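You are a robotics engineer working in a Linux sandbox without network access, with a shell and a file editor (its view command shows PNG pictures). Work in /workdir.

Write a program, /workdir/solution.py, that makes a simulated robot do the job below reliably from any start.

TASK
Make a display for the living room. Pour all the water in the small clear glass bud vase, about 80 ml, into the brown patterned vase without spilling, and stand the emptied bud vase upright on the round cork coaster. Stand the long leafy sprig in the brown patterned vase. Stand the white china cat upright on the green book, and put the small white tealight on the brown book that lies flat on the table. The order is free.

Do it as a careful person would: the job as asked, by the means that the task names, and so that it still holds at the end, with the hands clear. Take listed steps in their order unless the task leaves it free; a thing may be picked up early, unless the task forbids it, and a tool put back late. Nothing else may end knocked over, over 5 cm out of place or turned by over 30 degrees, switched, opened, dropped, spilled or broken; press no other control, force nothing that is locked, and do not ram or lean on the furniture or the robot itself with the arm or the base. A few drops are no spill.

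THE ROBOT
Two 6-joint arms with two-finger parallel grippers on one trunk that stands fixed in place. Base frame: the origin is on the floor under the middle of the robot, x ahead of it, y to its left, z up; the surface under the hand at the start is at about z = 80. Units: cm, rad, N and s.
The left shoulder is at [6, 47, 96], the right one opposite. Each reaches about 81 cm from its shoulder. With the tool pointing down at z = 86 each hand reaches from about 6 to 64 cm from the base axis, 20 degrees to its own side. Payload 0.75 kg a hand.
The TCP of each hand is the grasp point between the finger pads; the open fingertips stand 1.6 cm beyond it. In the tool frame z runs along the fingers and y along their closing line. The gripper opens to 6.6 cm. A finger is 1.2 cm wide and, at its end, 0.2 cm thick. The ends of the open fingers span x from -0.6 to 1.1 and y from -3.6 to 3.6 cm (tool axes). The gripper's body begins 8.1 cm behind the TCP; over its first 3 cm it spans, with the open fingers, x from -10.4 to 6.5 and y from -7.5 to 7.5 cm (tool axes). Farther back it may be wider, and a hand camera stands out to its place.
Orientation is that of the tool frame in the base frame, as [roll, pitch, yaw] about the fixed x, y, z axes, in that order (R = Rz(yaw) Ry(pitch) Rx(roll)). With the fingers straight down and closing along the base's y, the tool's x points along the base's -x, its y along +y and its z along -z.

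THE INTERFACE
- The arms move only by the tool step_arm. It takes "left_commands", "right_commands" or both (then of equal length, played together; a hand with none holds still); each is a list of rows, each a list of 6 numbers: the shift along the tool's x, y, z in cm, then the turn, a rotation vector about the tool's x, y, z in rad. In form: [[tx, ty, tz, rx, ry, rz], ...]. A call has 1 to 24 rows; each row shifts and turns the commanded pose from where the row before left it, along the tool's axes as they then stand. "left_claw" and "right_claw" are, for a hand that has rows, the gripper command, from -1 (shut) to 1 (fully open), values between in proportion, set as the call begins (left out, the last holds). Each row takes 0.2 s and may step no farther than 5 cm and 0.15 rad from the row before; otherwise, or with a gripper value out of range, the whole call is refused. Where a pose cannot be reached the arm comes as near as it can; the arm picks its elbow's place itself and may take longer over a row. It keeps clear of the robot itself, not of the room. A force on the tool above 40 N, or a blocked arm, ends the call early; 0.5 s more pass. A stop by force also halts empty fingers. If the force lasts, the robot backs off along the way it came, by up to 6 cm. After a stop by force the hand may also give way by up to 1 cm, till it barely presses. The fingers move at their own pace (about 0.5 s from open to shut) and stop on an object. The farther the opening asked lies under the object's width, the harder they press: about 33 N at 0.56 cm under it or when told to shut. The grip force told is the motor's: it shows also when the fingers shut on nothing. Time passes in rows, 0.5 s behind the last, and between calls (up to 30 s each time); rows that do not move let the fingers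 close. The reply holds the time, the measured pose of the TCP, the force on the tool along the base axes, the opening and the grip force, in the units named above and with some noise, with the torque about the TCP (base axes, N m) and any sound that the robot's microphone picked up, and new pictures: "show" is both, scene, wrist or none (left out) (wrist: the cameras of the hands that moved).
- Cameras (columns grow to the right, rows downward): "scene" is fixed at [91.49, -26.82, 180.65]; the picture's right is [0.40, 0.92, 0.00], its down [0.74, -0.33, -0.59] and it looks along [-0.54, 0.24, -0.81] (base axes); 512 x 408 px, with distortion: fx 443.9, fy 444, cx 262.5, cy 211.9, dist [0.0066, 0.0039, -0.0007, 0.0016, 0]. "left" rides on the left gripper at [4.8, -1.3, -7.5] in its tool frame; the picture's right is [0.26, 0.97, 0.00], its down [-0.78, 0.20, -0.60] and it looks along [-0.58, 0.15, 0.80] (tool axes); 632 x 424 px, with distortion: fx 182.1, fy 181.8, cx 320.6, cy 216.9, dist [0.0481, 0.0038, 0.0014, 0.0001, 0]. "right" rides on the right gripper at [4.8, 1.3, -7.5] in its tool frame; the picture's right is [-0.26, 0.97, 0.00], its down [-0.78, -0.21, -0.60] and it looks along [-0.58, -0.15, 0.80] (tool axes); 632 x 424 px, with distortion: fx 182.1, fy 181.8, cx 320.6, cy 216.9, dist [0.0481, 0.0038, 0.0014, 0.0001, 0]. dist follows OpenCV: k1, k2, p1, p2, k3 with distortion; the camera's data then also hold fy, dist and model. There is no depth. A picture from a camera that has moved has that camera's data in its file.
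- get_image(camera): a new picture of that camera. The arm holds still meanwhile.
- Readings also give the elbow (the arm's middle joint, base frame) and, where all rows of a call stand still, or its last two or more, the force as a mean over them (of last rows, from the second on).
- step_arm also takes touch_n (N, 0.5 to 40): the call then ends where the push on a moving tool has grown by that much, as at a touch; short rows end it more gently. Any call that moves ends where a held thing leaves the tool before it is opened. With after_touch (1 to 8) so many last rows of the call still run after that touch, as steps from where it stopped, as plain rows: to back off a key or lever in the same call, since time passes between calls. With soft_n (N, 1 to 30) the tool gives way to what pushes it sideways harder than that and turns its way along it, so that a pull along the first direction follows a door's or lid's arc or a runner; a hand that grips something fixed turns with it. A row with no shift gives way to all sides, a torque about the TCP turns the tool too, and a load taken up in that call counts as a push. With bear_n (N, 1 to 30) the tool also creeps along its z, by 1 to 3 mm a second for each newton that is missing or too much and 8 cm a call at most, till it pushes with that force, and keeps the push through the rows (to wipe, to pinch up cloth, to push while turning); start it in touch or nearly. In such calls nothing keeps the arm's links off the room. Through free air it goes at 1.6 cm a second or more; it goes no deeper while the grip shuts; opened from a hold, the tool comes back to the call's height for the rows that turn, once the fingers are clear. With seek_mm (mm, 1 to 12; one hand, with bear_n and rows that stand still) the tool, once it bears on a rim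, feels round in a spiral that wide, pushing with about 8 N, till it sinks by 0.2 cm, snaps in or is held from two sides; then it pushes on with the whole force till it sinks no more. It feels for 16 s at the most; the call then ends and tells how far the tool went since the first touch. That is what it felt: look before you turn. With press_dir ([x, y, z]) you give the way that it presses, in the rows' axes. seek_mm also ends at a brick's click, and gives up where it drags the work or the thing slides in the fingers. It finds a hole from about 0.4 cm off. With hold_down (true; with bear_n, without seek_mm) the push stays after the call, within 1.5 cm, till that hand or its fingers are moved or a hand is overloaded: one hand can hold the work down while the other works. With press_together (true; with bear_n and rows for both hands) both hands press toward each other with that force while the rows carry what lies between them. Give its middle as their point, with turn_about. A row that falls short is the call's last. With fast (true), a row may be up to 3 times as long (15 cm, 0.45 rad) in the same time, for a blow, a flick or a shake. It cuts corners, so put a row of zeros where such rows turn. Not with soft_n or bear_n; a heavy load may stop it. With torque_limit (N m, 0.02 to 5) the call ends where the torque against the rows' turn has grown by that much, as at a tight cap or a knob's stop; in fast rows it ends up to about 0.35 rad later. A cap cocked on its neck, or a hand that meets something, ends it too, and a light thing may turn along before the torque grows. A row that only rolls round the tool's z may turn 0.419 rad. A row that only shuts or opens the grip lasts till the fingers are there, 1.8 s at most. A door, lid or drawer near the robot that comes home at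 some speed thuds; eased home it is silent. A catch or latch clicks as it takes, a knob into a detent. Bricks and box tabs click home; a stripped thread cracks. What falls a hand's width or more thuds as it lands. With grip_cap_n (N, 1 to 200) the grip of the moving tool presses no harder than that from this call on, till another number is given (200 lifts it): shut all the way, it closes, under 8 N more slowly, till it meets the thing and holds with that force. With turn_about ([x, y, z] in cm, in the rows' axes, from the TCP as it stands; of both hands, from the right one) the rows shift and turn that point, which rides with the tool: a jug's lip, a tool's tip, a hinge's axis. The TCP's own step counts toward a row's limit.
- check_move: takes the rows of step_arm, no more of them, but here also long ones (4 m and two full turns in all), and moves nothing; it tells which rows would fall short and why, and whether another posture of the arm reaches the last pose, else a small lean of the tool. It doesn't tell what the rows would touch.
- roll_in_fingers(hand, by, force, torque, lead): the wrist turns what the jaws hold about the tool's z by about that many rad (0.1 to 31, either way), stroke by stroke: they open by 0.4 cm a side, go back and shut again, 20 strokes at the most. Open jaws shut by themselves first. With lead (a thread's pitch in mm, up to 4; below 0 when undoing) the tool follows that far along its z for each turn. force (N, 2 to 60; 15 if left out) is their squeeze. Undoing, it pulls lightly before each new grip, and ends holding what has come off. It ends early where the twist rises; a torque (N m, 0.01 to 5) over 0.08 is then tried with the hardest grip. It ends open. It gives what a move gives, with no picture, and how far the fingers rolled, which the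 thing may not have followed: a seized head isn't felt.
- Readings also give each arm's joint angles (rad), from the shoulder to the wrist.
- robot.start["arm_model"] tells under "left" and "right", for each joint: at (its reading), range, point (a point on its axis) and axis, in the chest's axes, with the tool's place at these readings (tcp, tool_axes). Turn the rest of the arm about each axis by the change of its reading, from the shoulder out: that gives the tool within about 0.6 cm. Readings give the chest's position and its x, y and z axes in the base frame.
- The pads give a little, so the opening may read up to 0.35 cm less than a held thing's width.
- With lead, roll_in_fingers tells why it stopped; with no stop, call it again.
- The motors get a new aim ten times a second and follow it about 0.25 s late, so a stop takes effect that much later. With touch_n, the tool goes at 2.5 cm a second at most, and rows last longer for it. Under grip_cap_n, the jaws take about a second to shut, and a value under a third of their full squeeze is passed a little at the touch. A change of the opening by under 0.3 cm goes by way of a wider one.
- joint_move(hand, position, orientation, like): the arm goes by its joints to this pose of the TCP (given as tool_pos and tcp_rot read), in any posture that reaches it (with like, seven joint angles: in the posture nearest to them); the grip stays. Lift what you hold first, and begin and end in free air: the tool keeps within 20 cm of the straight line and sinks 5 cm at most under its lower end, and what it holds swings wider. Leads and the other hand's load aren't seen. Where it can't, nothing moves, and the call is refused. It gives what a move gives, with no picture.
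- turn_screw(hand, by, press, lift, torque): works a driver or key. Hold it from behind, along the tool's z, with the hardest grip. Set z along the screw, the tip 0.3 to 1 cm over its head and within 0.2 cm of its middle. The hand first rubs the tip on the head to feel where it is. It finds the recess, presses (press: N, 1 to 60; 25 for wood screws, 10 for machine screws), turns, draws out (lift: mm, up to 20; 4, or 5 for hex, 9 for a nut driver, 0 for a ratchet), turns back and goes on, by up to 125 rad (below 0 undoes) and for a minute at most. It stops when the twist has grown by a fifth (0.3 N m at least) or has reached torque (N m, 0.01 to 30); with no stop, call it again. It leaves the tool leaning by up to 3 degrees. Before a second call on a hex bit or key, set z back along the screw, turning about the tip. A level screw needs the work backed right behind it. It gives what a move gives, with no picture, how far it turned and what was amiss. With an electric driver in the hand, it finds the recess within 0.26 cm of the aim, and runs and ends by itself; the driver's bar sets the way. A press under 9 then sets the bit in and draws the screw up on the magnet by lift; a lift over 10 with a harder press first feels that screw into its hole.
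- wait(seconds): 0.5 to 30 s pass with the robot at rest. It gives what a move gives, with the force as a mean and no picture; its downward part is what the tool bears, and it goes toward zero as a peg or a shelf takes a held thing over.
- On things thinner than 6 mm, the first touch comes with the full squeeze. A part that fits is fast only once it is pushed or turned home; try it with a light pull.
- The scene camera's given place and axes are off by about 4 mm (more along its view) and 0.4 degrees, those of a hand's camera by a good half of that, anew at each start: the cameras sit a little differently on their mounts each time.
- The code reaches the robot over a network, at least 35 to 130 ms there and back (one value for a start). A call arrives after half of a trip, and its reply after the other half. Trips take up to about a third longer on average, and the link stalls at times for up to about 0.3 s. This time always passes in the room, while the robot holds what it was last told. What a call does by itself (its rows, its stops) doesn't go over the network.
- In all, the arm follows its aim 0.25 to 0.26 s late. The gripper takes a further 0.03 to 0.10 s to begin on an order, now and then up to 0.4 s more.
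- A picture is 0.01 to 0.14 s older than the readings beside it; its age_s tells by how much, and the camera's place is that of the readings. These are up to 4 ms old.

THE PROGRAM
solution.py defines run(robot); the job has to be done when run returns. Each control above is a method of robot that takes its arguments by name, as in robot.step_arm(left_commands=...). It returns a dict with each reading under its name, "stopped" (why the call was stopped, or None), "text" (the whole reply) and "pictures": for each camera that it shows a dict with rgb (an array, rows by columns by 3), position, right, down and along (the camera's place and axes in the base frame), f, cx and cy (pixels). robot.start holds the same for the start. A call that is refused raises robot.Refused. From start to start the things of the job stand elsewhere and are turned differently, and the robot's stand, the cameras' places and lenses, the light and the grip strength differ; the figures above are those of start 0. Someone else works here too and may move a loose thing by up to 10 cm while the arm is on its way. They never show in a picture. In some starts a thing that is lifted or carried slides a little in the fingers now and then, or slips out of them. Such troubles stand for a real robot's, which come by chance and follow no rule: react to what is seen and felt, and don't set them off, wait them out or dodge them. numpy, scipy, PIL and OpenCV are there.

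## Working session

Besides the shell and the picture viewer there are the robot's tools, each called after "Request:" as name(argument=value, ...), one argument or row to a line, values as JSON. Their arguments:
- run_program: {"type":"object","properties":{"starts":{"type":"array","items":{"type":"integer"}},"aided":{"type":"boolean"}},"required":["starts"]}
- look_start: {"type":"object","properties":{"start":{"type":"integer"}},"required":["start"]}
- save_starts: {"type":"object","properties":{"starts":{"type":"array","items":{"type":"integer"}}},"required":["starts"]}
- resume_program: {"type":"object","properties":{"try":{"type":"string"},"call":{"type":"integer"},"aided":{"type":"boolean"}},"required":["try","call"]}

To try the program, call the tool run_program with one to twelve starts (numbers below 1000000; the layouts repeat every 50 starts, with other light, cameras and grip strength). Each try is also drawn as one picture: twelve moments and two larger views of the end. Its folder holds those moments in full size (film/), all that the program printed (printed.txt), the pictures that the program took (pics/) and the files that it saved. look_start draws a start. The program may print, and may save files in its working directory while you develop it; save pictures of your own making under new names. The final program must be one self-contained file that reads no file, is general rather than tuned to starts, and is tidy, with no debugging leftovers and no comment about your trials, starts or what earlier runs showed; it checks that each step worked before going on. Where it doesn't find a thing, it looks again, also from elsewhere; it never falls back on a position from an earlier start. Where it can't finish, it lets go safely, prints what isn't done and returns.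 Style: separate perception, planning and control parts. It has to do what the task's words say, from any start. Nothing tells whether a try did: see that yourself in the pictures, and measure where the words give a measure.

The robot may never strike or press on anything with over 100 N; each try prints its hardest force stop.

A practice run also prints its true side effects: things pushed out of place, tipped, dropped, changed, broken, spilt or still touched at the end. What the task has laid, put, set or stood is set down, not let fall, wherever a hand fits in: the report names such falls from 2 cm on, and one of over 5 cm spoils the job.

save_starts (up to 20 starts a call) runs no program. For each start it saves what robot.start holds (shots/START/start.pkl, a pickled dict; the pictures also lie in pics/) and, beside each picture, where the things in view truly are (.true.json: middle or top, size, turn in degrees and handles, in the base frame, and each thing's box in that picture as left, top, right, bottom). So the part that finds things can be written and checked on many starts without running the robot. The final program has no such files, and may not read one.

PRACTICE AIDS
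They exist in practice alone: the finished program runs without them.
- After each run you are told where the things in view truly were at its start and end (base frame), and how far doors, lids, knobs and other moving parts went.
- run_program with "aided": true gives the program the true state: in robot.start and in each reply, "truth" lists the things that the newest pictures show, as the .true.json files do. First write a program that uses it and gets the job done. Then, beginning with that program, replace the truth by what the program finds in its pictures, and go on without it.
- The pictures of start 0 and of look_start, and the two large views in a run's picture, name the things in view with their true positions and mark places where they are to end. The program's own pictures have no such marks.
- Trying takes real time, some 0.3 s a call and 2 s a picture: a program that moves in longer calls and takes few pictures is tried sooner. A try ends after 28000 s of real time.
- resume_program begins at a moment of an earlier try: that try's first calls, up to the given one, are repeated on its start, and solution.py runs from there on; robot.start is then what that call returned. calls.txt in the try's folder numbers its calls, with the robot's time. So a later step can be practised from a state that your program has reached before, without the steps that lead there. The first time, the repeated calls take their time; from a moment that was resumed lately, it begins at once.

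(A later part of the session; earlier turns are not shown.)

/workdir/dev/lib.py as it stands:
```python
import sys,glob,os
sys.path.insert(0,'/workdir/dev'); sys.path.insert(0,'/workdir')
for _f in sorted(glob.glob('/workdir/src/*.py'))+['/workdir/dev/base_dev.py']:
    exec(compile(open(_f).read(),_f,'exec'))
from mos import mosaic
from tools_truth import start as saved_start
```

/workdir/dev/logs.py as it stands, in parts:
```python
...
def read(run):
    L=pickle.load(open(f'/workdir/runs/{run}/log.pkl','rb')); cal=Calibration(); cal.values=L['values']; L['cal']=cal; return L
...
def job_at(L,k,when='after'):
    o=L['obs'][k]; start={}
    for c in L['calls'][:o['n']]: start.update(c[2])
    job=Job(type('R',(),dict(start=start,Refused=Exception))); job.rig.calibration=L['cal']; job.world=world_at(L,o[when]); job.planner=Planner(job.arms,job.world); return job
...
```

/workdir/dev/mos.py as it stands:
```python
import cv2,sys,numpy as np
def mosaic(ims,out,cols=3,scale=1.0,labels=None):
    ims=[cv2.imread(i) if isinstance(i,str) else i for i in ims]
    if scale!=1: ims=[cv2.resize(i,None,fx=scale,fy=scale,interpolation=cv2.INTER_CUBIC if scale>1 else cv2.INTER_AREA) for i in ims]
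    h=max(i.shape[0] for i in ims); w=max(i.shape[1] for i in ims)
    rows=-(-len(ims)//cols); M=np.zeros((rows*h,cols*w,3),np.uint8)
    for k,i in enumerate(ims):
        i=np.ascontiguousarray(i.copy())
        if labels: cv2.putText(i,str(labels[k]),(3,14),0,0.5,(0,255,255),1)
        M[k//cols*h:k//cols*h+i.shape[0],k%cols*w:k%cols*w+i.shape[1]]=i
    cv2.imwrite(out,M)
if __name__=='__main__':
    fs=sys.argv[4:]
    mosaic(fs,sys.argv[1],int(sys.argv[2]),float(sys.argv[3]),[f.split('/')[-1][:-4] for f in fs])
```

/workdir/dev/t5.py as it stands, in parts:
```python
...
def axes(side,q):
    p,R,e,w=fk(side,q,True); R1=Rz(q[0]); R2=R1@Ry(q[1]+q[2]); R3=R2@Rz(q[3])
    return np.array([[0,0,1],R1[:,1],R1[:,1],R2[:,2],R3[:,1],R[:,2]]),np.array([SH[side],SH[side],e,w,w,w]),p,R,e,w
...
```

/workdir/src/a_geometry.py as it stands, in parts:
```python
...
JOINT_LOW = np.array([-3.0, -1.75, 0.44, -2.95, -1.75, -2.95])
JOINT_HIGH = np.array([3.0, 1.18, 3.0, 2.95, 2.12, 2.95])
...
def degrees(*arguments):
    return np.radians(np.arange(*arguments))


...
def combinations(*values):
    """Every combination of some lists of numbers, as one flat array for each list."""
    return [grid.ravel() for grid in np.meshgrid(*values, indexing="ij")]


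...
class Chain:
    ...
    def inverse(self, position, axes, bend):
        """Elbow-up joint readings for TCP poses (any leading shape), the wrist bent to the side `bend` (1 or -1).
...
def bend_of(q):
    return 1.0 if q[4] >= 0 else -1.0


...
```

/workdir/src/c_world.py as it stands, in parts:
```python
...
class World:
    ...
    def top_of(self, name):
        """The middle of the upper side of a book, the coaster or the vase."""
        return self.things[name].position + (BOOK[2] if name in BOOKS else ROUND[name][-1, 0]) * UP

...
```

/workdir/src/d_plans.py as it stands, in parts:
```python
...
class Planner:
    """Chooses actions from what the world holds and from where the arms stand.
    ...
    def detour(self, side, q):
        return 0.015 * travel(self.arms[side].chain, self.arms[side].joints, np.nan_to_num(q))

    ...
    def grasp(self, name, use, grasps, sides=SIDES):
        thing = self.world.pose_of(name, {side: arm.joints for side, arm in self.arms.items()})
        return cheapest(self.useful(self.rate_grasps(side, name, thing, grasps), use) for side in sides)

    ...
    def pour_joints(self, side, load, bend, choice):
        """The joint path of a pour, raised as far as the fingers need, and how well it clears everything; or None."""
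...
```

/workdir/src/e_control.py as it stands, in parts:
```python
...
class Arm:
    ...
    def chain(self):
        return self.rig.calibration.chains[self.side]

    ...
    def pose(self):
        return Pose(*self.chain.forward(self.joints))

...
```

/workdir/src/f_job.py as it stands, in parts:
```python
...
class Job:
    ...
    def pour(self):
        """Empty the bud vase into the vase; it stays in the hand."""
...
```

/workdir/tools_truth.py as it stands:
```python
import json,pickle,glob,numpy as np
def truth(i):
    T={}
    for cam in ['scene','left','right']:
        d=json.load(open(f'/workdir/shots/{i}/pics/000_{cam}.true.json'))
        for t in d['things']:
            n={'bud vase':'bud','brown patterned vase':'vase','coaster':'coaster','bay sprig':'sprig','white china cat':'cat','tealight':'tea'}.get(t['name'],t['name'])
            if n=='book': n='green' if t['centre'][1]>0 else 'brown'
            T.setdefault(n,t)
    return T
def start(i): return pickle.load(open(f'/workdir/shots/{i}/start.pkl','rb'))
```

```bash
cd /workdir && cat dev/logs.py dev/pq2.py dev/mk.sh dev/ed.py; cat dev/harness.py; ls runs 2>/dev/null | tail -20; ls
```

```text
from lib import *
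import copy
def read(run):
    L=pickle.load(open(f'/workdir/runs/{run}/log.pkl','rb')); cal=Calibration(); cal.values=L['values']; L['cal']=cal; return L
def world_at(L,st):
    w=World(L['cal']); w.woods=L['woods']; w.bare=L['bare']
    w.things={n:Pose(*p) for n,p in st['things'].items()}; w.loads={s:Load(n,Pose(*p),Pose(*o)) for s,(n,p,o) in st['loads'].items()}
    w.missing=set(st['missing']); w.planted=st['planted']; return w
def views_of(L,o): return [L['cal'].correct(unpack(d)) for d in (o['views'] if isinstance(o,dict) else o)]
def gamma(im,g=0.75): return (255*(im/255.)**g).astype(np.uint8)
def draw(w,v,names=None,scale=1):
    im=cv2.resize(gamma(v.rgb),None,fx=scale,fy=scale,interpolation=cv2.INTER_CUBIC)
    for n in names or list(w.things)+[l.name for l in w.loads.values()]:
        p=w.pose_of(n,v.joints); eyes=p.inverse().place(v.position)
        for m in outline(n,eyes,0.1):
            if m.tangents is None: continue
            pts=p.place(m.points[0] if m.points.ndim==3 else m.points)
            for u in v.project(pts):
                if np.abs(u).max()<2000: cv2.circle(im,tuple(np.rint((u+0.5)*scale-0.5).astype(int).tolist()),0 if scale<2 else 1,(255,0,255),-1)
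    return im
def job_at(L,k,when='after'):
    o=L['obs'][k]; start={}
    for c in L['calls'][:o['n']]: start.update(c[2])
    job=Job(type('R',(),dict(start=start,Refused=Exception))); job.rig.calibration=L['cal']; job.world=world_at(L,o[when]); job.planner=Planner(job.arms,job.world); return job
if __name__=='__main__':
    L=read(sys.argv[1]); ims=[]
    srcs=sys.argv[3].split(',') if len(sys.argv)>3 else CAMERAS
    for k in sys.argv[2].split(','):
        o=L['obs'][int(k)]; w=world_at(L,o['after'])
        for v in views_of(L,o):
            if v.source in srcs:
                im=draw(w,v,[] if len(sys.argv)>5 else None) if len(sys.argv)<=5 else gamma(v.rgb); cv2.putText(im,f'{k} {v.source} {o["focus"]}',(5,18),0,0.5,(255,255,0),1); ims.append(im[...,::-1])
    mosaic(ims,'/workdir/view/a.png',int(sys.argv[4]) if len(sys.argv)>4 else 3)
from logs import *
import glob
for r in sorted(glob.glob('/workdir/runs/0[12][3579]_*')):
    run=os.path.basename(r)
    try: L=read(run)
    except Exception: continue
    ks=[k for k,o in enumerate(L['obs']) if o['focus']==('bud vase','vase')]
    if not ks: continue
    a,b=L['obs'][ks[0]]['n'],L['obs'][ks[-1]]['n']; side=list(L['obs'][ks[0]]['after']['loads'])[0]
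    C=[c for c in L['calls'][a:b] if c[0]=='step_arm' and side+'_commands' in c[1]]
    if not C: continue
    print(run,side[0],'q2min %.2f'%min(from_reading(side,c[2][side+'_joint angles'])[2] for c in C),'Fmax %.0f'%max(norm(np.array(c[2][side+'_contact_force'])) for c in C),'stops',sum(bool(c[2]['stopped']) for c in C),'vase',L['obs'][ks[0]]['after']['things']['vase'][0][:2].round(0))
#!/bin/bash
cd /workdir; cat $(LC_ALL=C ls src/*.py) "$@" > solution.py; python3 -m py_compile solution.py
def edit(p,*pairs):
    p='/workdir/'+p; s=open(p).read()
    for a,b in pairs:
        if isinstance(a,tuple):
            i=s.index(a[0]); j=s.index(a[1],i) if a[1] else len(s); s=s[:i]+b+s[j:]
        else:
            assert s.count(a)==1,(s.count(a),a); s=s.replace(a,b)
    open(p,'w').write(s)


# ---------------- development harness ----------------
import pickle, time, copy, traceback
np.set_printoptions(precision=2, suppress=True, linewidth=200)
cv2.setNumThreads(1)
LOG = dict(calls=[], obs=[], survey=[], trace=[])
NOW = dict(truth={}, n=0, t=0.0)
def say(*a):
    LOG['trace'].append(f"[{NOW['n']} {NOW['t']:.0f}s] " + ' '.join(str(x) for x in a))
def pack(v):
    d = dict(v.__dict__); d['horizon'] = d['free'] = d['pyramids'] = None; return d
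def state(w):
    return dict(things={n: tuple(p) for n, p in w.things.items()}, loads={s: (l.name, tuple(l.pose), tuple(l.origin)) for s, l in w.loads.items()},
                missing=set(w.missing), planted=w.planted)
def wrap(cls, name, before=None, after=None):
    inner = getattr(cls, name)
    def outer(self, *a, **k):
        token = before(self, *a, **k) if before else None
        result = inner(self, *a, **k)
        if after: after(self, token, result, *a, **k)
        return result
    setattr(cls, name, outer)
def _called(self, token, reply, name, **k):
    NOW['n'] += 1; NOW['t'] = reply.get('t', NOW['t'])
    for t in reply.get('truth', []) or []:
        n = t['name']
        if n == 'book': n = 'green book' if t['centre'][1] > 0 else 'brown book'
        NOW['truth'][n] = dict(t, call=NOW['n'])
    LOG['calls'].append((name, k, {a: b for a, b in reply.items() if a not in ('pictures',)}, {s: (a.wanted, a.aim) for s, a in self.arms.items()}))
    if NOW['n'] > 520: raise RuntimeError('too many calls')
    if reply.get('stopped'): say('STOPPED', reply['stopped'])
    if 'heard' in reply.get('text', ''): say('HEARD', reply['text'][reply['text'].index('heard'):][:80].replace('\n', ' '))
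    if 'out of reach' in reply.get('text', ''): say('OUT OF REACH')
wrap(Rig, 'call', after=_called)
SC = []
wrap(Matcher, 'resting', after=lambda s, t, r, pose, pull=0.0: pull and SC.append(f'{s.name[:5]} {r.score:.2f}/{r.shown:.1f}/{apart(s.name, pose, r.pose):.1f}'))
wrap(Matcher, 'held', after=lambda s, t, r, pose, tool, widest: SC.append(f'HELD {s.name[:5]} {r.score:.2f}/{r.shown:.1f}/{apart(s.name, pose, r.pose):.1f} d={(pose.inverse() * r.pose).position} r={np.degrees(to_rotvec((pose.inverse() * r.pose).axes))}'))
wrap(Matcher, 'search', after=lambda s, t, r, *a, **k: SC.append(f'SEARCH {s.name[:7]} {r.score:.2f}/{r.shown:.1f} at {r.pose.position}'))
def _obs_after(self, token, result, views, focus):
    LOG['obs'].append(dict(n=NOW['n'], views=[pack(v) for v in views], before=token, after=state(self), focus=focus, truth=copy.deepcopy(NOW['truth']), shift=result))
    say(f'obs#{len(LOG["obs"]) - 1}', focus, f'shift {result:.2f} missing {self.missing or ""}\n      ', ' | '.join(SC)); SC.clear()
wrap(World, 'observe', before=lambda s, *a: state(s), after=_obs_after)
def _search_after(self, token, result, name, views, reach=np.inf):
    if reach is not np.inf or LOG['survey']:
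        LOG['obs'].append(dict(n=NOW['n'], views=[pack(v) for v in views], before=token, after=state(self), focus=('search', name), truth=copy.deepcopy(NOW['truth']), shift=reach))
    say('search', name, result, ' | '.join(SC)); SC.clear()
wrap(World, 'search', before=lambda s, *a, **k: state(s), after=_search_after)
def _learn_after(self, token, result, views):
    LOG.update(survey=[pack(v) for v in views], woods=self.woods, values=self.calibration.values, bare=self.bare, truth0=copy.deepcopy(NOW['truth']), state0=state(self))
wrap(World, 'learn', after=_learn_after)
wrap(Calibration, 'fit', after=lambda s, t, r, v: say('calibration', r, np.degrees(s.values[6:12]), np.degrees(s.values[23:29])))
wrap(World, 'water_line', after=lambda s, t, r, v: say(f'water line {r:.2f}'))
def _leaves(s, t, r, views):
    LOG['obs'].append(dict(n=NOW['n'], views=[pack(v) for v in views], before=state(s), after=state(s), focus=('leaves',), truth=copy.deepcopy(NOW['truth']), shift=r))
    say(f'leaves {r:.2f}')
wrap(World, 'leaves_over_vase', after=_leaves)
def _show(a):
    return [getattr(x, '__name__', getattr(x, 'side', x)) if not isinstance(x, (Load, np.ndarray)) else '.' for x in a]
for _name in ('survey', 'take', 'pick', 'rake', 'lift', 'line_up', 'set_down', 'let_go', 'move', 'pour', 'tip', 'plant', 'insert', 'recover', 'finish', 'review'):
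    wrap(Job, _name, before=(lambda n: lambda s, *a, **k: say('>>', n, *_show(a)))(_name))
wrap(Job, 'watch', after=lambda s, t, r, side, *a, **k: r or say('no watch', side))
wrap(Job, 'reach_for', after=lambda s, t, r, arm, load, press: say('reach_for', r, 'opening', arm.opening, 'q', arm.joints))
_attempt = Job.attempt
def attempt(self, action, *arguments):
    def traced(*a):
        try: action(*a)
        except Trouble as e:
            say('TROUBLE', e, '@', ' < '.join(f.name for f in traceback.extract_tb(e.__traceback__)[::-1] if f.name not in ('outer', 'traced'))); raise
    return _attempt(self, traced, *arguments)
Job.attempt = attempt
_run = run
def run(robot):
    for t in robot.start.get('truth', []) or []:
        NOW['truth'][t['name'] if t['name'] != 'book' else 'green book' if t['centre'][1] > 0 else 'brown book'] = dict(t, call=0)
    try:
        _run(robot)
    except Exception:
        say('CRASH', traceback.format_exc()); print(traceback.format_exc()[-600:])
    say('cpu', round(time.process_time()))
    pickle.dump(LOG, open('log.pkl', 'wb')); open('trace.txt', 'w').write('\n'.join(LOG['trace']) + '\n')
wrap(World, 'stem_in_vase', after=lambda s, t, r, joints: say('stem in vase', r, s.pose_of('sprig', joints).inverse().place(s.top_of('vase'))[0]))
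wrap(Matcher, 'search_fallen', after=lambda s, t, r, *a, **k: SC.append(f'FALLEN {s.name[:7]} {r.score:.2f}/{r.shown:.1f} at {r.pose.position} axis {r.pose.axes[:, 2]}'))
017_start55
017_start66
018_start55
019_start35
019_start55
020_start35
021_start55
022_start55
023_start10
023_start13
023_start24
023_start28
023_start3
023_start32
023_start50
023_start57
023_start61
023_start70
023_start73
023_start84
__pycache__
dev
pics
runs
shots
solution.py
src
src_old1
src_old2
src_old3
src_old4
src_old5
src_old6
start0
tools_truth.py
view
```

```bash
cd /workdir/dev && export OMP_NUM_THREADS=1 OPENBLAS_NUM_THREADS=1 && cat > pq3.py <<'E'
from logs import *
import glob
for run in sys.argv[1:]:
    L=read(run)
    ks=[k for k,o in enumerate(L['obs']) if 'bud vase' in o['focus'] and not o['after']['loads']]
    k=ks[0]
    job=job_at(L,k,'before'); t=time.time()
    plan=job.planner.grasp('bud vase',Planner.pour_and_place,bud_grasps)
    later=Planner(job.arms,job.world,True)
    p=later.pour(plan.side,plan.choice,bend_of(plan.start))
    path,clear=later.pour_joints(plan.side,plan.choice,bend_of(plan.start),p.choice)
    print(run,plan.side,'cost %.2f'%plan.cost,'pour %.2f'%p.cost,np.round(p.choice,2),'q2 %.2f'%path[:,2].min(),'clear %.2f'%clear,'tool pitch %.2f'%np.arcsin(-plan.choice.pose.inverse().axes[2,2]),'%.0fs'%(time.time()-t))
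E
cat lib.py | head -20; python3 pq3.py 023_start73 013_start23 023_start3 023_start10
```

```text
import sys,glob,os
sys.path.insert(0,'/workdir/dev'); sys.path.insert(0,'/workdir')
for _f in sorted(glob.glob('/workdir/src/*.py'))+['/workdir/dev/base_dev.py']:
    exec(compile(open(_f).read(),_f,'exec'))
from mos import mosaic
from tools_truth import start as saved_start
023_start73 right cost 2.60 pour 3.16 [0.63 1.  ] q2 1.03 clear 1.53 tool pitch 0.26 0s
013_start23 right cost 2.60 pour 3.15 [0.63 1.  ] q2 1.04 clear 1.53 tool pitch 0.26 0s
023_start3 right cost 1.76 pour 1.98 [0.46 1.  ] q2 1.34 clear 1.53 tool pitch 0.26 1s
023_start10 right cost 1.82 pour 1.91 [ 0.76 -1.  ] q2 1.89 clear 1.53 tool pitch 0.26 1s
```

```bash
cd /workdir/dev && export OMP_NUM_THREADS=1 OPENBLAS_NUM_THREADS=1 && cat > pq4.py <<'E'
from logs import *
for run in sys.argv[1:]:
    L=read(run)
    ks=[k for k,o in enumerate(L['obs']) if o['focus']==('bud vase','vase')]
    for k in ks[:2]:
        job=job_at(L,k,'before'); side=list(job.world.loads)[0]; load=job.world.loads[side]; P=job.planner; bend=bend_of(job.arms[side].joints)
        print(run,k,side,'chosen',np.round(P.pour(side,load,bend).choice,2))
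        outward=job.arms[side].chain.outward(job.world.top_of('vase'))
        for choice in zip(*combinations(outward + degrees(-70, 71, 10), [1, -1])):
            path,clear=P.pour_joints(side,load,bend,choice)
            if path is None: continue
            steps = np.abs(np.diff(path, axis=0)); margin = np.minimum(path - JOINT_LOW, JOINT_HIGH - path).min()
            print('  ',np.round(choice,2),'q2 %.2f at %d'%(path[:,2].min(),path[:,2].argmin()),'clear %.2f sum %.2f max %.2f margin %.2f wrist %.2f'%(clear,steps.sum(),steps.max(),margin,np.abs(path[:,4]).min()), 'det %.2f'%P.detour(side,path[0]))
E
python3 pq4.py 023_start73 013_start23
```

```text
023_start73 15 right chosen [0.46 1.  ]
   [0.46 1.  ] q2 0.65 at 0 clear 1.33 sum 7.10 max 0.09 margin 0.12 wrist 0.34 det 0.01
   [ 1.16 -1.  ] q2 0.65 at 0 clear 1.33 sum 7.13 max 0.09 margin 0.13 wrist 0.33 det 0.67
023_start73 22 right chosen [ 0.98 -1.  ]
   [0.46 1.  ] q2 0.65 at 0 clear 1.30 sum 7.05 max 0.08 margin 0.12 wrist 0.34 det 0.61
   [0.63 1.  ] q2 1.02 at 0 clear 1.30 sum 6.89 max 0.11 margin 0.31 wrist 0.23 det 0.55
   [0.98 1.  ] q2 1.30 at 71 clear 1.30 sum 5.52 max 0.10 margin 0.01 wrist 0.22 det 0.36
   [ 0.98 -1.  ] q2 1.02 at 0 clear 1.31 sum 6.92 max 0.11 margin 0.31 wrist 0.22 det 0.00
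   [ 1.16 -1.  ] q2 0.65 at 0 clear 1.31 sum 7.07 max 0.09 margin 0.12 wrist 0.34 det 0.16
013_start23 12 right chosen [ 0.98 -1.  ]
   [0.46 1.  ] q2 0.66 at 0 clear 0.62 sum 7.04 max 0.08 margin 0.12 wrist 0.34 det 0.60
   [0.63 1.  ] q2 1.03 at 0 clear 1.41 sum 6.90 max 0.11 margin 0.31 wrist 0.22 det 0.54
   [0.98 1.  ] q2 1.31 at 71 clear 1.41 sum 5.52 max 0.10 margin 0.02 wrist 0.22 det 0.37
   [ 0.98 -1.  ] q2 1.03 at 0 clear 1.41 sum 6.92 max 0.11 margin 0.31 wrist 0.22 det 0.01
   [ 1.16 -1.  ] q2 0.66 at 0 clear 1.41 sum 7.06 max 0.09 margin 0.13 wrist 0.34 det 0.17
013_start23 13 right chosen [ 1.16 -1.  ]
   [0.46 1.  ] q2 0.64 at 0 clear 0.75 sum 7.29 max 0.09 margin 0.12 wrist 0.31 det 0.61
   [ 1.16 -1.  ] q2 0.61 at 0 clear 1.22 sum 7.41 max 0.09 margin 0.11 wrist 0.31 det 0.19
```

```bash
cd /workdir && cat src/d_planning.py src/e_control.py
```

```text
# =====================================================================================
# Planning: the robot's shape, clearance and paths
# =====================================================================================

# Boxes (x, y and z ranges): in tool axes from the TCP, and in link or forearm axes from the wrist.
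HAND_BOXES = [((-3.4, 3.2), (-7.5, 7.5), (-10.6, -7.6)), ((3.0, 6.5), (-2.6, 2.6), (-10.6, -7.0)),
              ((-11.3, -3.0), (-2.4, 2.4), (-14.0, -9.0)), ((-3.2, 3.2), (-3.2, 3.2), (-13.5, -10.6))]
LINK_BOXES = [((-3.6, 2.2), (-3.0, 3.0), (-1.5, 7.0))]
FOREARM_BOXES = [((-2.6, 2.6), (-3.3, 3.3), (-13.0, 1.5)), ((-2.6, 2.6), (-2.6, 2.6), (-32.0, -13.0))]
UPPER_ARM_BOX = ((-3.5, 3.5), (-4.5, 4.5), (-8.0, 33.0))
HAND_POINTS = np.concatenate([box_points(box, 2.4) for box in HAND_BOXES])
LINK_POINTS = np.concatenate([box_points(box, 3.0) for box in LINK_BOXES])
FOREARM_POINTS = np.concatenate([box_points(box, 3.5) for box in FOREARM_BOXES])


def finger_section(z, opening, sign):
    low, high, thickness = (np.interp(-z, -FINGER[:, 0], FINGER[:, k]) for k in (1, 2, 3))
    return np.array([[x, sign * (opening / 2 + y), z] for x in (low, high) for y in (0.0, thickness)])


def finger_pieces(opening):
    """Both fingers as convex pieces, each given by its corners in tool axes."""
    return [np.concatenate([finger_section(a, opening, sign), finger_section(b, opening, sign)])
            for sign in (-1, 1) for a, b in zip(FINGER[:-1, 0], FINGER[1:, 0])]


def finger_points(opening):
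    return np.concatenate([finger_section(z, opening, sign) for sign in (-1, 1) for z in np.linspace(1.6, -7, 8)])


def arm_boxes(chain, q):
    """The arm and the gripper's body as boxes, each with the pose in whose axes it is given."""
    _, wrist, forearm, link, tool = chain.frames(q)
    upper = turn(2, q[0]) @ turn(1, q[1] + 0.1)
    groups = ((HAND_BOXES, wrist + HAND * tool[:, 2], tool), (LINK_BOXES, wrist, link),
              (FOREARM_BOXES, wrist, forearm), ([UPPER_ARM_BOX], chain.shoulder, upper))
    return [(Pose(origin, axes), box) for boxes, origin, axes in groups for box in boxes]


class Column:
    """An upright round obstacle, given by its foot and its radius at a list of heights."""

    def __init__(self, foot, profile):
        self.foot, self.profile = np.array(foot, np.float32), np.array(profile, float)

    def distance(self, points):
        heights, radii = self.profile.T
        x, y, z = np.moveaxis(points - self.foot, -1, 0)
        beside, above = np.sqrt(x * x + y * y) - np.interp(z, heights, radii), z - heights[-1]
        return np.where((beside > 0) & (above > 0), np.sqrt(beside**2 + above**2), np.maximum(beside, above))


class Block:
    """An obstacle shaped like a box, given in the axes of a pose."""

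    def __init__(self, pose, box):
        self.half_size = np.ptp(box, axis=1).astype(np.float32) / 2
        self.middle, self.axes = pose.place(np.mean(box, 1))[0].astype(np.float32), pose.axes.astype(np.float32)

    def distance(self, points):
        x, y, z = np.moveaxis(np.abs((points - self.middle) @ self.axes) - self.half_size, -1, 0)
        return np.maximum(np.maximum(x, y), z)


def block(*box):
    return Block(standing(np.zeros(3)), box)


def obstacle(name, pose):
    """The room that a thing takes up."""
    if name in ROUND and pose.axes[2, 2] > 0.98:
        return Column(pose.position, ROUND[name])
    points = surface(name)
    return Block(pose, np.c_[points.min(0), points.max(0)])


class Group:
    """Several obstacles kept at a further distance; points that are far from all of them are rated quickly."""

    def __init__(self, blocks, margin):
        self.blocks, self.margin = blocks, margin
        corners = np.array([shape.middle + sign * np.abs(shape.axes) @ shape.half_size
                            for shape in blocks for sign in (-1, 1)])
        self.bounds = block(*np.c_[corners.min(0), corners.max(0)])

    def distance(self, points):
        found = self.bounds.distance(points)
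        near = found < 3 + self.margin
        found[near] = np.min([shape.distance(points[near]) for shape in self.blocks], 0)
        return found - self.margin


class Space:
    """What one arm has to keep clear of, with the opening of its fingers and what they hold.

    The fingers and the load may come right down to the `obstacles` named in `touchable`.
    """

    def __init__(self, chain, obstacles, opening, load=(), touchable=()):
        self.chain, self.obstacles, self.touchable = chain, obstacles, touchable
        self.tips = np.concatenate([finger_points(opening), np.reshape(load, (-1, 3))])

    def clearance(self, q):
        """The least distance to any obstacle for each row of joint angles; -inf if out of reach."""
        q = np.reshape(q, (-1, 6))
        least = np.full(len(q), -np.inf)
        valid = np.flatnonzero(np.isfinite(q).all(1))
        for first in range(0, len(valid), 100):
            rows = valid[first:first + 100]
            _, wrist, forearm, link, tool = self.chain.frames(q[rows])
            tcp = wrist + HAND * tool[..., 2]
            parts = ((self.tips, tcp, tool), (HAND_POINTS, tcp, tool), (LINK_POINTS, wrist, link),
                     (FOREARM_POINTS, wrist, forearm))
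            points = np.concatenate([Pose(origin, axes).place(local) for local, origin, axes in parts], 1)
            points = points.astype(np.float32)
            least[rows] = np.min([shape.distance(points[:, len(self.tips) * (name in self.touchable):]).min(1)
                                  for name, shape in self.obstacles.items()], 0)
        return least

    def rate(self, tools, bend, enough=2.0):
        """Joint angles for tool poses, and a cost: 0 is easy and well clear, inf cannot be done."""
        q = self.chain.inverse(*tools, bend)
        clearance = self.clearance(q)
        margin = np.minimum(np.minimum(q - JOINT_LOW, JOINT_HIGH - q).min(-1), np.abs(q[:, 4]) - STRAIGHT_WRIST)
        cost = (np.maximum(0, enough - clearance)**2 + 0.15 * np.abs(q[:, 3]) + 0.03 * np.abs(q[:, 5])
                + 4 * np.maximum(0, 0.25 - margin) + 3 * np.maximum(0, 0.55 - q[:, 2]))
        return q, np.where((clearance > 0.4) & (margin > 0.04), cost, np.inf)


def travel(chain, a, b):
    """A measure in cm of how far the hand goes between joint angles."""
    change = np.abs(np.asarray(b) - a)
    return np.maximum(norm(chain.forward(b)[0] - chain.forward(a)[0]), (change * [30, 30, 30, 12, 16, 10]).max(-1))


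def wrist_corners(a, b):
    """Way points from `a` toward `b` that keep the forearm's twist while the wrist passes through straight."""
    if a[4] * b[4] >= 0:
        return [a]
    shares = np.clip((1.3 * STRAIGHT_WRIST * np.sign([a[4], b[4]]) - a[4]) / (b[4] - a[4]), 0, 1)
    corners = a + shares[:, None] * (b - a)
    corners[:, 3] = a[3] if shares[0] == 0 else b[3] if shares[1] == 1 else corners[:, 3].mean()
    return [a, *corners]


def elbow_corners(a, b):
    """Way points from `a` toward `b` that turn a stretched arm's shoulder and elbow in turn, lifting first."""
    if (b[1] - a[1]) * (b[2] - a[2]) >= 0 or min(a[2], b[2]) >= STRETCHED:
        return [a]
    first, last = a + np.clip((np.minimum([a[2], b[2]], STRETCHED) - a[2]) / (b[2] - a[2]), 0, 1)[:, None] * (b - a)
    corner = (first + last) / 2
    corner[1:3] = np.minimum(first, last)[1:3]
    return [a, first, corner, last]


def joint_path(chain, points, spacing=1.5):
    """A dense path through joint angles that the robot can follow."""
    for corners in (elbow_corners, wrist_corners):
        points = [q for a, b in zip(points[:-1], points[1:]) for q in corners(a, b)] + [points[-1]]
    return np.concatenate([np.linspace(a, b, 2 + int(travel(chain, a, b) / spacing))
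                           for a, b in zip(points[:-1], points[1:])])


def tool_path(chain, tools, bend):
    """Joint angles through a dense list of poses, or None if the arm cannot follow them smoothly."""
    path = chain.inverse(*tools, bend)
    return path if np.abs(np.diff(path, axis=0)).max() < 0.3 else None


def tool_line(chain, q, goal, spacing=0.5):
    """Joint angles along a straight line of the TCP from `q` to a pose, or None."""
    position, axes = chain.forward(q)
    shift, rotation = goal.position - position, to_rotvec(goal.axes @ axes.T)
    share = np.linspace(0, 1, 2 + int(max(norm(shift), 15 * norm(rotation)) / spacing))[:, None]
    return tool_path(chain, Pose(position + share * shift, from_rotvec(share * rotation) @ axes), bend_of(q))


def plan_transit(space, start, goal, upright=None, wanted=2.5, needed=0.5):
    """A joint path with the best clearance that a search over one or two way points finds, or None.

    `upright` is the axis of a load, in tool axes, that is to be carried level and low.
    """
    chain, rng = space.chain, np.random.default_rng(0)
    ends = space.clearance([start, goal])
    ceiling = chain.forward(np.array([start, goal]))[0][:, 2].max() + 3

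    def rate(points, floor):
        path = joint_path(chain, points)
        gone = np.r_[0, np.cumsum(travel(chain, path[:-1], path[1:]))]
        cost = 0.004 * gone[-1]
        if upright is not None:
            positions, axes = chain.forward(path)
            tilts = np.arccos(np.clip((axes @ upright)[:, 2], -1, 1))
            cost += 8 * max(0.0, tilts.max() - max(0.15, tilts[0])) + 0.04 * max(0.0, positions[:, 2].max() - ceiling)
        if -cost <= floor:
            return -np.inf, -np.inf, path
        due = np.minimum(wanted, np.minimum(ends[0] + 0.3 * gone, ends[1] + 0.3 * (gone[-1] - gone)))
        for stride in (5, 1):
            found = space.clearance(path[::stride])
            score = min(0.0, (found - due[::stride]).min()) - cost
            if score <= floor:
                return -np.inf, -np.inf, path
        return score, (found - np.minimum(due - 0.2, needed)).min(), path

    def way_point(share, spread):
        q = start + share * (goal - start)
        position, axes = chain.forward(q)
        if upright is not None:
            axes = swing(axes @ upright, UP) @ axes
        rise = 12 if upright is None else rng.uniform(0, 12)
        shifted = position + spread * (rng.normal(size=3) * [7, 7, rise / 2] + rise * UP - 6 * heading(q[0]))
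        axes = turn(2, chain.outward(shifted) - chain.outward(position) + spread * rng.normal() * 0.3) @ axes
        return chain.inverse(shifted, axes, bend_of(q))

    best = rate([start, goal], -np.inf)
    enough = -0.2 - 0.007 * travel(chain, start, goal)
    for attempt in range(600):
        if best[0] > enough or (attempt > 120 and best[1] >= 0 and best[0] > enough - 0.006 * attempt):
            break
        shares = [rng.uniform(0, 1)] if attempt % 2 else [rng.uniform(0, 0.3), rng.uniform(0.7, 1)]
        vias = [way_point(share, rng.uniform(0.02, 0.4 + min(1.0, attempt / 60))) for share in shares]
        if np.isfinite(vias).all():
            best = max(best, rate([start, *vias, goal], best[0]), key=lambda rated: rated[0])
    return best[2] if best[1] >= 0 else None


# =====================================================================================
# Control: the arms
# =====================================================================================

class Interrupted(Trouble):
    """The robot ended a move early: it met something, or lost what it held."""


class Arm:
    """Moves one arm along paths of joint readings, making up for its sag and friction."""

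    LEVERS = np.array([50, 50, 40, 15, 20, 5])

    def __init__(self, rig, side):
        self.rig, self.side = rig, side
        self.nominal = NOMINAL[side]
        self.aim = self.wanted = None
        self.direction, self.trim = np.zeros(6), np.zeros(6)
        self.payload = 0.0

    @property
    def chain(self):
        return self.rig.calibration.chains[self.side]

    @property
    def joints(self):
        return from_reading(self.side, self.rig.readings[self.side + "_joint angles"])

    @property
    def pose(self):
        return Pose(*self.chain.forward(self.joints))

    @property
    def opening(self):
        return self.rig.readings[self.side + "_opening"]

    def lag(self, q):
        """How far each joint sags under the arm's weight, and how far friction lets it trail."""
        elbow, wrist, _, _, tool = self.nominal.frames(q)
        ahead = heading(q[0])
        masses = ((0.45 * elbow + 0.55 * wrist, 0.32), (0.15 * elbow + 0.85 * wrist, 0.41),
                  (wrist + tool @ [-1.3, 0, 9.6], 0.82), (wrist + HAND * tool[:, 2], self.payload))
        on_elbow = sum(0.0981 * mass * (centre - elbow) @ ahead for centre, mass in masses)
        on_shoulder = on_elbow + 0.0981 * (1.95 + self.payload) * (elbow - self.nominal.shoulder) @ ahead
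        sag = [0, 0.19 * on_shoulder, 0.1 * on_elbow, 0, 0, 0]
        friction = [0.15, 0.5 + 0.09 * abs(on_shoulder), 0.45, 0.18, 0.25, 0.17]
        return np.radians(sag), np.radians(friction)

    def lean(self, step):
        """Note which way each joint has to be pushed against its friction."""
        self.direction = np.clip(self.direction + step / 0.001, -1, 1)
        if self.wanted[2] < STRETCHED and self.direction[1] * self.direction[2] < 0:
            self.direction[1 if 2 * abs(step[1]) < abs(step[2]) else 2] = 0

    def aim_for(self, q):
        """The joint command that should bring the arm from its last wanted angles to `q`."""
        self.lean(q - self.wanted)
        self.wanted = q
        sag, friction = self.lag(q)
        return q - sag + self.direction * friction + self.trim

    def command(self, aim):
        """Go to a joint command close by, so that the robot's commanded pose is a known one again."""
        position, axes = self.nominal.forward(aim)
        reply = self.rig.call("joint_move", hand=self.side, position=position.tolist(), like=to_reading(self.side, aim),
                              orientation=Rotation.from_matrix(axes).as_euler("xyz").tolist())
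        if reply["stopped"]:
            raise Interrupted(f"the {self.side} arm was stopped: {reply['stopped']}")
        self.aim = aim

    def anchor(self):
        """After a stop, start anew from where the arm stands."""
        if self.aim is None:
            self.wanted, self.direction, self.trim = self.joints, np.zeros(6), np.zeros(6)
            self.command(self.aim_for(self.wanted))

    def rows(self, a, b):
        """Rows for step_arm from one joint command to another, halved till they are short enough."""
        step = Pose(*self.nominal.forward(a)).inverse() * Pose(*self.nominal.forward(b))
        row = np.r_[step.position, to_rotvec(step.axes)]
        if norm(row[:3]) < 4.9 and norm(row[3:]) < 0.148:
            return [row.tolist()]
        return self.rows(a, (a + b) / 2) + self.rows((a + b) / 2, b)

    def step(self, aims, **options):
        """Step through joint commands; tell why the robot stopped short, if it did."""
        rows = [row for a, b in zip([self.aim, *aims], aims) for row in self.rows(a, b)]
        self.aim = aims[-1]
        for first in range(0, len(rows), 24):
            reply = self.rig.call("step_arm", **{self.side + "_commands": rows[first:first + 24]}, **options)
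            if reply["stopped"] or "out of reach" in reply["text"]:
                return reply["stopped"] or "out of reach"
        return "it has strayed from its path" if np.abs(self.joints - self.aim).max() > 0.25 else None

    def send(self, aims, **options):
        """Step through joint commands, going on after a stop that a stretched arm or a straight wrist accounts for."""
        aims = np.array(aims)
        for _ in range(3):
            stop = self.step(aims, **options)
            if stop is None:
                return
            self.aim = None
            aims = aims[travel(self.nominal, aims, self.joints).argmin():]
            if "out of reach" in stop and abs(self.joints[4]) < STRAIGHT_WRIST:
                aims = aims[np.argmax(np.r_[np.abs(aims[:-1, 4]) > STRAIGHT_WRIST, True]):]
            elif "force" not in stop or min(q[2] for q in self.rig.joints.values()) > STRETCHED:
                break
            self.command(aims[0])
        self.aim = None
        raise Interrupted(f"the {self.side} arm was stopped: {stop}")

    def follow(self, path, speed=16.0):
        """Go along a joint path, starting and stopping each call gently; `speed` is in cm a second."""
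        self.anchor()
        path = np.concatenate([[self.wanted], path[1:]])
        gone = np.r_[0, np.cumsum(travel(self.nominal, path[:-1], path[1:]) + 1e-9)]
        rows = gone[-1] / (0.2 * speed)
        calls = 1 + int(rows / 21)
        count = int(rows / calls) + 3
        pace = np.minimum(np.minimum(np.arange(count), np.arange(count)[::-1]) + 0.6, 3)
        for call in range(calls):
            marks = (call + np.cumsum(pace) / pace.sum()) / calls * gone[-1]
            steps = np.stack([np.interp(marks, gone, column) for column in path.T], 1)
            self.send([self.aim_for(q) for q in steps])

    def slide(self, goal, speed=6.0):
        """Move the TCP along a straight line to a pose."""
        self.anchor()
        path = tool_line(self.chain, self.wanted, goal)
        if path is None:
            raise Trouble(f"the {self.side} arm cannot follow a straight line")
        self.follow(path, speed)

    def retrace(self, path, speed):
        """Go back to the start of a path from wherever the arm is on it."""
        nearest = travel(self.nominal, path, self.joints).argmin()
        self.follow(np.concatenate([[self.joints], path[nearest::-1]]), speed)

    def settle(self, tolerance=0.15, tries=2):
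        """Work off what is left of the error at the end of a path."""
        for _ in range(tries):
            error = self.wanted - self.joints
            off = np.abs(error * self.LEVERS) > tolerance
            if not off.any():
                break
            self.lean(off * error)
            self.trim = np.clip(self.trim + 0.6 * off * error, -0.015, 0.015)
            self.send([self.aim_for(self.wanted)])

    def grip(self, opening, rows=4, **options):
        self.anchor()
        claw = float(np.clip(2 * opening / FULL_OPENING - 1, -1, 1))
        self.send([self.aim] * rows, **{self.side + "_claw": claw}, **options)


class Rig:
    """The link to the robot: its latest readings, its arms and its calibrated cameras."""

    def __init__(self, robot):
        self.robot = robot
        self.readings = dict(robot.start)
        self.calibration = Calibration()
        self.arms = {side: Arm(self, side) for side in SIDES}

    @property
    def joints(self):
        return {side: arm.joints for side, arm in self.arms.items()}

    def call(self, name, **arguments):
        try:
            reply = getattr(self.robot, name)(**arguments)
        except self.robot.Refused as refusal:
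            self.forget_aims()
            raise Trouble(f"the robot refused {name}: {refusal}") from refusal
        self.readings.update(reply)
        if reply.get("stopped"):
            self.forget_aims()
        return reply

    def forget_aims(self):
        for arm in self.arms.values():
            arm.aim = None

    def look(self, source):
        picture = self.call("get_image", camera=source)["pictures"][source]
        return self.calibration.correct(View(source, picture, self.readings))
```

```bash
cd /workdir && cat src/a_geometry.py src/a_things.py
```

```text
"""Make a display: water and sprig into the vase, bud vase on the coaster, cat and tealight on their books.

Perception calibrates the arms and cameras on the table's texture, then finds each thing, resting
or held, by matching its outline in all three cameras. Planning chooses grasps, paths, the pour
and viewpoints from that. Control moves the arms, looks again before and after each action, and
repeats a step that has not worked.
"""

from dataclasses import dataclass, replace

import cv2
import numpy as np
from scipy.spatial.transform import Rotation

# =====================================================================================
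# Geometry and kinematics (cm and rad, in the base frame unless said otherwise)
# =====================================================================================

SIDES = ("right", "left")
OTHER = {"right": "left", "left": "right"}
INWARD = {"right": 1.0, "left": -1.0}
UP = np.array([0.0, 0.0, 1.0])
TABLE = 80.0
UPPER_ARM = np.array([5.955, 0.0, 30.0])
FOREARM = 30.0
HAND = 20.0
JOINT_LOW = np.array([-3.0, -1.75, 0.44, -2.95, -1.75, -2.95])
JOINT_HIGH = np.array([3.0, 1.18, 3.0, 2.95, 2.12, 2.95])
FULL_OPENING = 6.6
# In tool axes: the middle of the finger pads, and about where a hand's camera sits.
PAD = np.array([0.37, 0.0, 0.4])
HAND_CAMERA = np.array([4.8, 0.0, -7.5])
# With the elbow straighter than this, friction in a shoulder and an elbow that turn against
# each other reads as a force near the robot's limit.
STRETCHED = 1.1
# With the wrist straighter than this, a pose of the tool hardly tells the forearm's twist.
STRAIGHT_WRIST = 0.22


class Trouble(Exception):
    """A step of the job cannot be carried out."""


def unit(v):
    v = np.asarray(v, float)
    return v / np.maximum(np.linalg.norm(v, axis=-1, keepdims=True), 1e-12)


def norm(v):
    return np.linalg.norm(v, axis=-1)


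def degrees(*arguments):
    return np.radians(np.arange(*arguments))


def at_height(xy, z):
    return np.array([xy[0], xy[1], z], float)


def heading(angle):
    return np.stack([np.cos(angle), np.sin(angle), np.zeros_like(angle)], -1)


def bearing(v):
    return np.arctan2(v[..., 1], v[..., 0])


def combinations(*values):
    """Every combination of some lists of numbers, as one flat array for each list."""
    return [grid.ravel() for grid in np.meshgrid(*values, indexing="ij")]


def turn(axis, angle):
    """Rotation matrices about a coordinate axis (0, 1 or 2) for any array of angles."""
    angle = np.asarray(angle, float)
    m = np.zeros(angle.shape + (3, 3))
    i, j = (axis + 1) % 3, (axis + 2) % 3
    m[..., axis, axis] = 1
    m[..., i, i] = m[..., j, j] = np.cos(angle)
    m[..., j, i] = np.sin(angle)
    m[..., i, j] = -m[..., j, i]
    return m


def from_rotvec(v):
    return Rotation.from_rotvec(v).as_matrix()


def to_rotvec(m):
    return Rotation.from_matrix(m).as_rotvec()


def swing(a, b):
    """The least rotation that takes the direction `a` to `b`."""
    axis = np.cross(a, b)
    return from_rotvec(unit(axis) * np.arctan2(norm(axis), np.dot(a, b)))


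def tool_axes(yaw, pitch, roll=0.0):
    """The tool heading along `yaw`, dipped by `pitch` below the level, rolled about its fingers."""
    return turn(2, yaw) @ turn(1, np.pi / 2 + np.asarray(pitch)) @ turn(2, roll)


class Chain:
    """The kinematics of one arm in terms of its joint readings.

    `errors` holds the six offsets of the readings, then the shift and the tilt of the shoulder.
    """

    def __init__(self, side, errors=np.zeros(11)):
        self.side = side
        self.offsets = errors[:6]
        self.shoulder = np.array([6.0, -47.0 * INWARD[side], 96.0]) + errors[6:9]
        self.tilt = from_rotvec([errors[9], errors[10], 0.0])

    def outward(self, point):
        """The heading from the shoulder to a point."""
        return bearing(np.asarray(point)[..., :2] - self.shoulder[:2])

    def frames(self, q):
        """Elbow and wrist points, and the axes of the forearm, the wrist link and the tool."""
        q = q + self.offsets
        waist = self.tilt @ turn(2, q[..., 0])
        elbow = self.shoulder + waist @ turn(1, q[..., 1]) @ UPPER_ARM
        forearm = waist @ turn(1, q[..., 1] + q[..., 2]) @ turn(2, q[..., 3])
        link = forearm @ turn(1, q[..., 4])
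        return elbow, elbow + FOREARM * forearm[..., 2], forearm, link, link @ turn(2, q[..., 5])

    def forward(self, q):
        """Position and axes of the TCP for joint readings (any leading shape)."""
        _, wrist, _, _, axes = self.frames(q)
        return wrist + HAND * axes[..., 2], axes

    def inverse(self, position, axes, bend):
        """Elbow-up joint readings for TCP poses (any leading shape), the wrist bent to the side `bend` (1 or -1).

        They are NaN where a pose is out of reach or needs a nearly straight wrist.
        """
        w = (position - HAND * axes[..., 2] - self.shoulder) @ self.tilt
        span, upper = np.maximum(norm(w), 1.0), norm(UPPER_ARM)
        waist = bearing(w)
        lean = np.arctan2(norm(w[..., :2]), w[..., 2])
        lift = lean - np.arccos(np.clip((upper**2 + span**2 - FOREARM**2) / (2 * upper * span), -1, 1))
        fore = lean + np.arccos(np.clip((FOREARM**2 + span**2 - upper**2) / (2 * FOREARM * span), -1, 1))
        lift = lift - np.arctan2(UPPER_ARM[0], UPPER_ARM[2])
        m = np.swapaxes(self.tilt @ turn(2, waist) @ turn(1, fore), -1, -2) @ axes
        wrist = bend * np.arccos(np.clip(m[..., 2, 2], -1, 1))
        twist = np.arctan2(bend * m[..., 1, 2], bend * m[..., 0, 2])
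        rest = np.swapaxes(turn(2, twist) @ turn(1, wrist), -1, -2) @ m
        q = np.stack([waist, lift, fore - lift, twist, wrist, bearing(rest[..., 0])], -1) - self.offsets
        valid = (np.all((q >= JOINT_LOW) & (q <= JOINT_HIGH), -1) & (bend * q[..., 4] >= STRAIGHT_WRIST)
                 & (span < upper + FOREARM - 0.3))
        return np.where(valid[..., None], q, np.nan)


def bend_of(q):
    return 1.0 if q[4] >= 0 else -1.0


NOMINAL = {side: Chain(side) for side in SIDES}


def from_reading(side, angles):
    """The six joint angles, signed alike for both arms, from the robot's list of seven."""
    s = INWARD[side]
    return np.delete(np.array(angles, float), 2) * [s, 1, 1, s, 1, s]


def to_reading(side, q):
    s = INWARD[side]
    return np.insert(q * [s, 1, 1, s, 1, s], 2, 0.0).tolist()


# =====================================================================================
# The things of the job: their shapes, each in its own axes with the origin under its middle
# =====================================================================================

def beads(*limbs):
    """Balls (x, y, z, radius) strung along limbs, each given by its two end balls and a count."""
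    return np.concatenate([np.linspace(first, last, count) for first, last, count in limbs])


def mirrored(balls):
    return np.concatenate([balls, balls * [-1, 1, 1, 1]])


# Round things: (height, radius) from the foot upward.
BUD = np.array([[0, 3.0], [0.5, 3.35], [2.5, 3.4], [4, 3.15], [5, 2.75], [6, 2.2], [7, 1.55], [8, 1.0],
                [9, 0.82], [13, 0.78], [14, 0.95], [15, 1.15]])
VASE = np.array([[0, 3.0], [2, 3.8], [4, 4.3], [6, 4.6], [8, 4.8], [10, 4.9], [12, 4.8], [14, 4.45],
                 [16, 3.9], [18, 3.2], [19, 2.6]])
TEALIGHT = np.array([[0, 1.9], [1.7, 1.9]])
COASTER = np.array([[0, 5.0], [0.6, 5.0]])
ROUND = {"bud vase": BUD, "vase": VASE, "tealight": TEALIGHT, "coaster": COASTER}
GLASS_WALL = 0.24
VASE_MOUTH = 2.25
VASE_DEPTH = 18.1
BOOK = np.array([21.0, 15.0, 2.4])
BOOKS = ("green book", "brown book")

CAT_HEAD = np.array([0.7, -0.25, 8.45])
CAT = np.concatenate([
    mirrored(beads(([0.45, 0.6, 5.3, 1.9], [1.1, 0.6, 3.9, 1.9], 2),
                   ([1.5, -0.55, 4.85, 0.9], [3.45, -1.2, 0.7, 0.7], 7),
                   ([1.9, 2.0, 2.9, 0.7], [2.8, 1.95, 0.55, 0.55], 4))),
    mirrored(beads(([0.2, 0, 0, 1.85], [0.2, 0, 0, 1.85], 1),
                   ([1.5, 0.25, 0.65, 0.8], [2.15, 0.3, 1.6, 0.3], 3))) + np.r_[CAT_HEAD, 0],
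    beads(([0.05, -1.55, -0.35, 0.65], [0.1, -2.05, -0.65, 0.33], 2)) + np.r_[CAT_HEAD, 0]])

# The sprig's origin is the cut end of its stem; z runs toward its tip and x across its leaves.
STEM_RADIUS = 0.25
STEM_HEIGHT = 0.35
BARE_STEM = 19.5
SPRIG_LENGTH = 36.0
LEAVES = np.array([[0.3, 0, 19.5], [1.4, 0, 19.7], [2.7, 0, 20.8], [3.5, 0, 23.6], [2.7, 0, 26.5], [2.3, 0, 29.5],
                   [1.5, 0, 35.6], [-0.2, 0, 33.6], [-1.8, 0, 34.2], [-2.3, 0, 30.5], [-2.7, 0, 27.3],
                   [-3.3, 0, 24.6], [-2.2, 0, 21.8], [-0.3, 0, 21.0]])


@dataclass(frozen=True)
class Pose:
    """Where a thing or a tool is: its origin, and its axes as the columns of a matrix."""

    position: np.ndarray
    axes: np.ndarray

    def __mul__(self, other):
        """`other`, which is given in these axes. Either may hold many poses."""
        return Pose(self.position + (self.axes @ other.position[..., None])[..., 0], self.axes @ other.axes)

    def __getitem__(self, index):
        return Pose(self.position[index], self.axes[index])

    def __iter__(self):
        return iter((self.position, self.axes))

    def inverse(self):
        back = np.swapaxes(self.axes, -1, -2)
        return Pose(-(back @ self.position[..., None])[..., 0], back)

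    def place(self, points):
        return self.position[..., None, :] + np.atleast_2d(points) @ np.swapaxes(self.axes, -1, -2)

    def shifted(self, shift):
        return Pose(self.position + shift, self.axes)

    def backed(self, distance):
        return Pose(self.position - distance * self.axes[..., 2], self.axes)


def standing(position, yaw=0.0):
    position, yaw = np.broadcast_arrays(np.asarray(position, float), np.asarray(yaw, float)[..., None])
    return Pose(position, turn(2, yaw[..., 0]))


def apart(name, a, b):
    """How far any part of a thing lies from itself in two poses, leaving aside a round thing's turn."""
    points = [0 * UP, ROUND[name][-1, 0] * UP] if name in ROUND else surface(name)
    return norm(a.place(points) - b.place(points)).max()


def rings(profile, count=10):
    """Points round a profile of (height, radius)."""
    around = heading(np.linspace(0, 2 * np.pi, count, endpoint=False))
    return (profile[:, None, 1:] * around + profile[:, None, :1] * UP).reshape(-1, 3)


def box_points(box, spacing=np.inf):
    """Points on the surface of a box; its corners if no spacing is given."""
    ticks = [np.linspace(low, high, 2 + int((high - low) / spacing)) for low, high in box]
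    points = np.stack(combinations(*ticks), -1)
    return points[np.any((points == points.min(0)) | (points == points.max(0)), 1)]


def surface(name):
    """Points on the outside of a thing, in its own axes."""
    if name in ROUND:
        return rings(ROUND[name])
    if name in BOOKS:
        return box_points(BOOK[:, None] * [[-0.5, 0.5], [-0.5, 0.5], [0, 1]])
    if name == "cat":
        balls = CAT[::2]
        return (balls[:, None, :3] + balls[:, None, 3:] * np.r_[np.eye(3), -np.eye(3)]).reshape(-1, 3)
    return np.concatenate([np.linspace(0, SPRIG_LENGTH, 16)[:, None] * UP, LEAVES])


def toppled(name, pose):
    """Whether a thing that ought to stand lies or leans."""
    return name != "sprig" and pose.axes[2, 2] < 0.97


def lying_poses(name):
    """The ways in which a thing can lie on its side, with its middle over the origin."""
    middle, poses = surface(name).mean(0), []
    for roll in [0.0] if name in ROUND else degrees(0, 360, 45):
        axes = turn(1, degrees(70, 111, 2)) @ turn(2, roll)
        heights = -((surface(name) - middle) @ axes[:, 2].T).min(0)
        poses.append(Pose(heights[:, None] * UP - axes @ middle, axes)[heights.argmin()])
    return poses
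```

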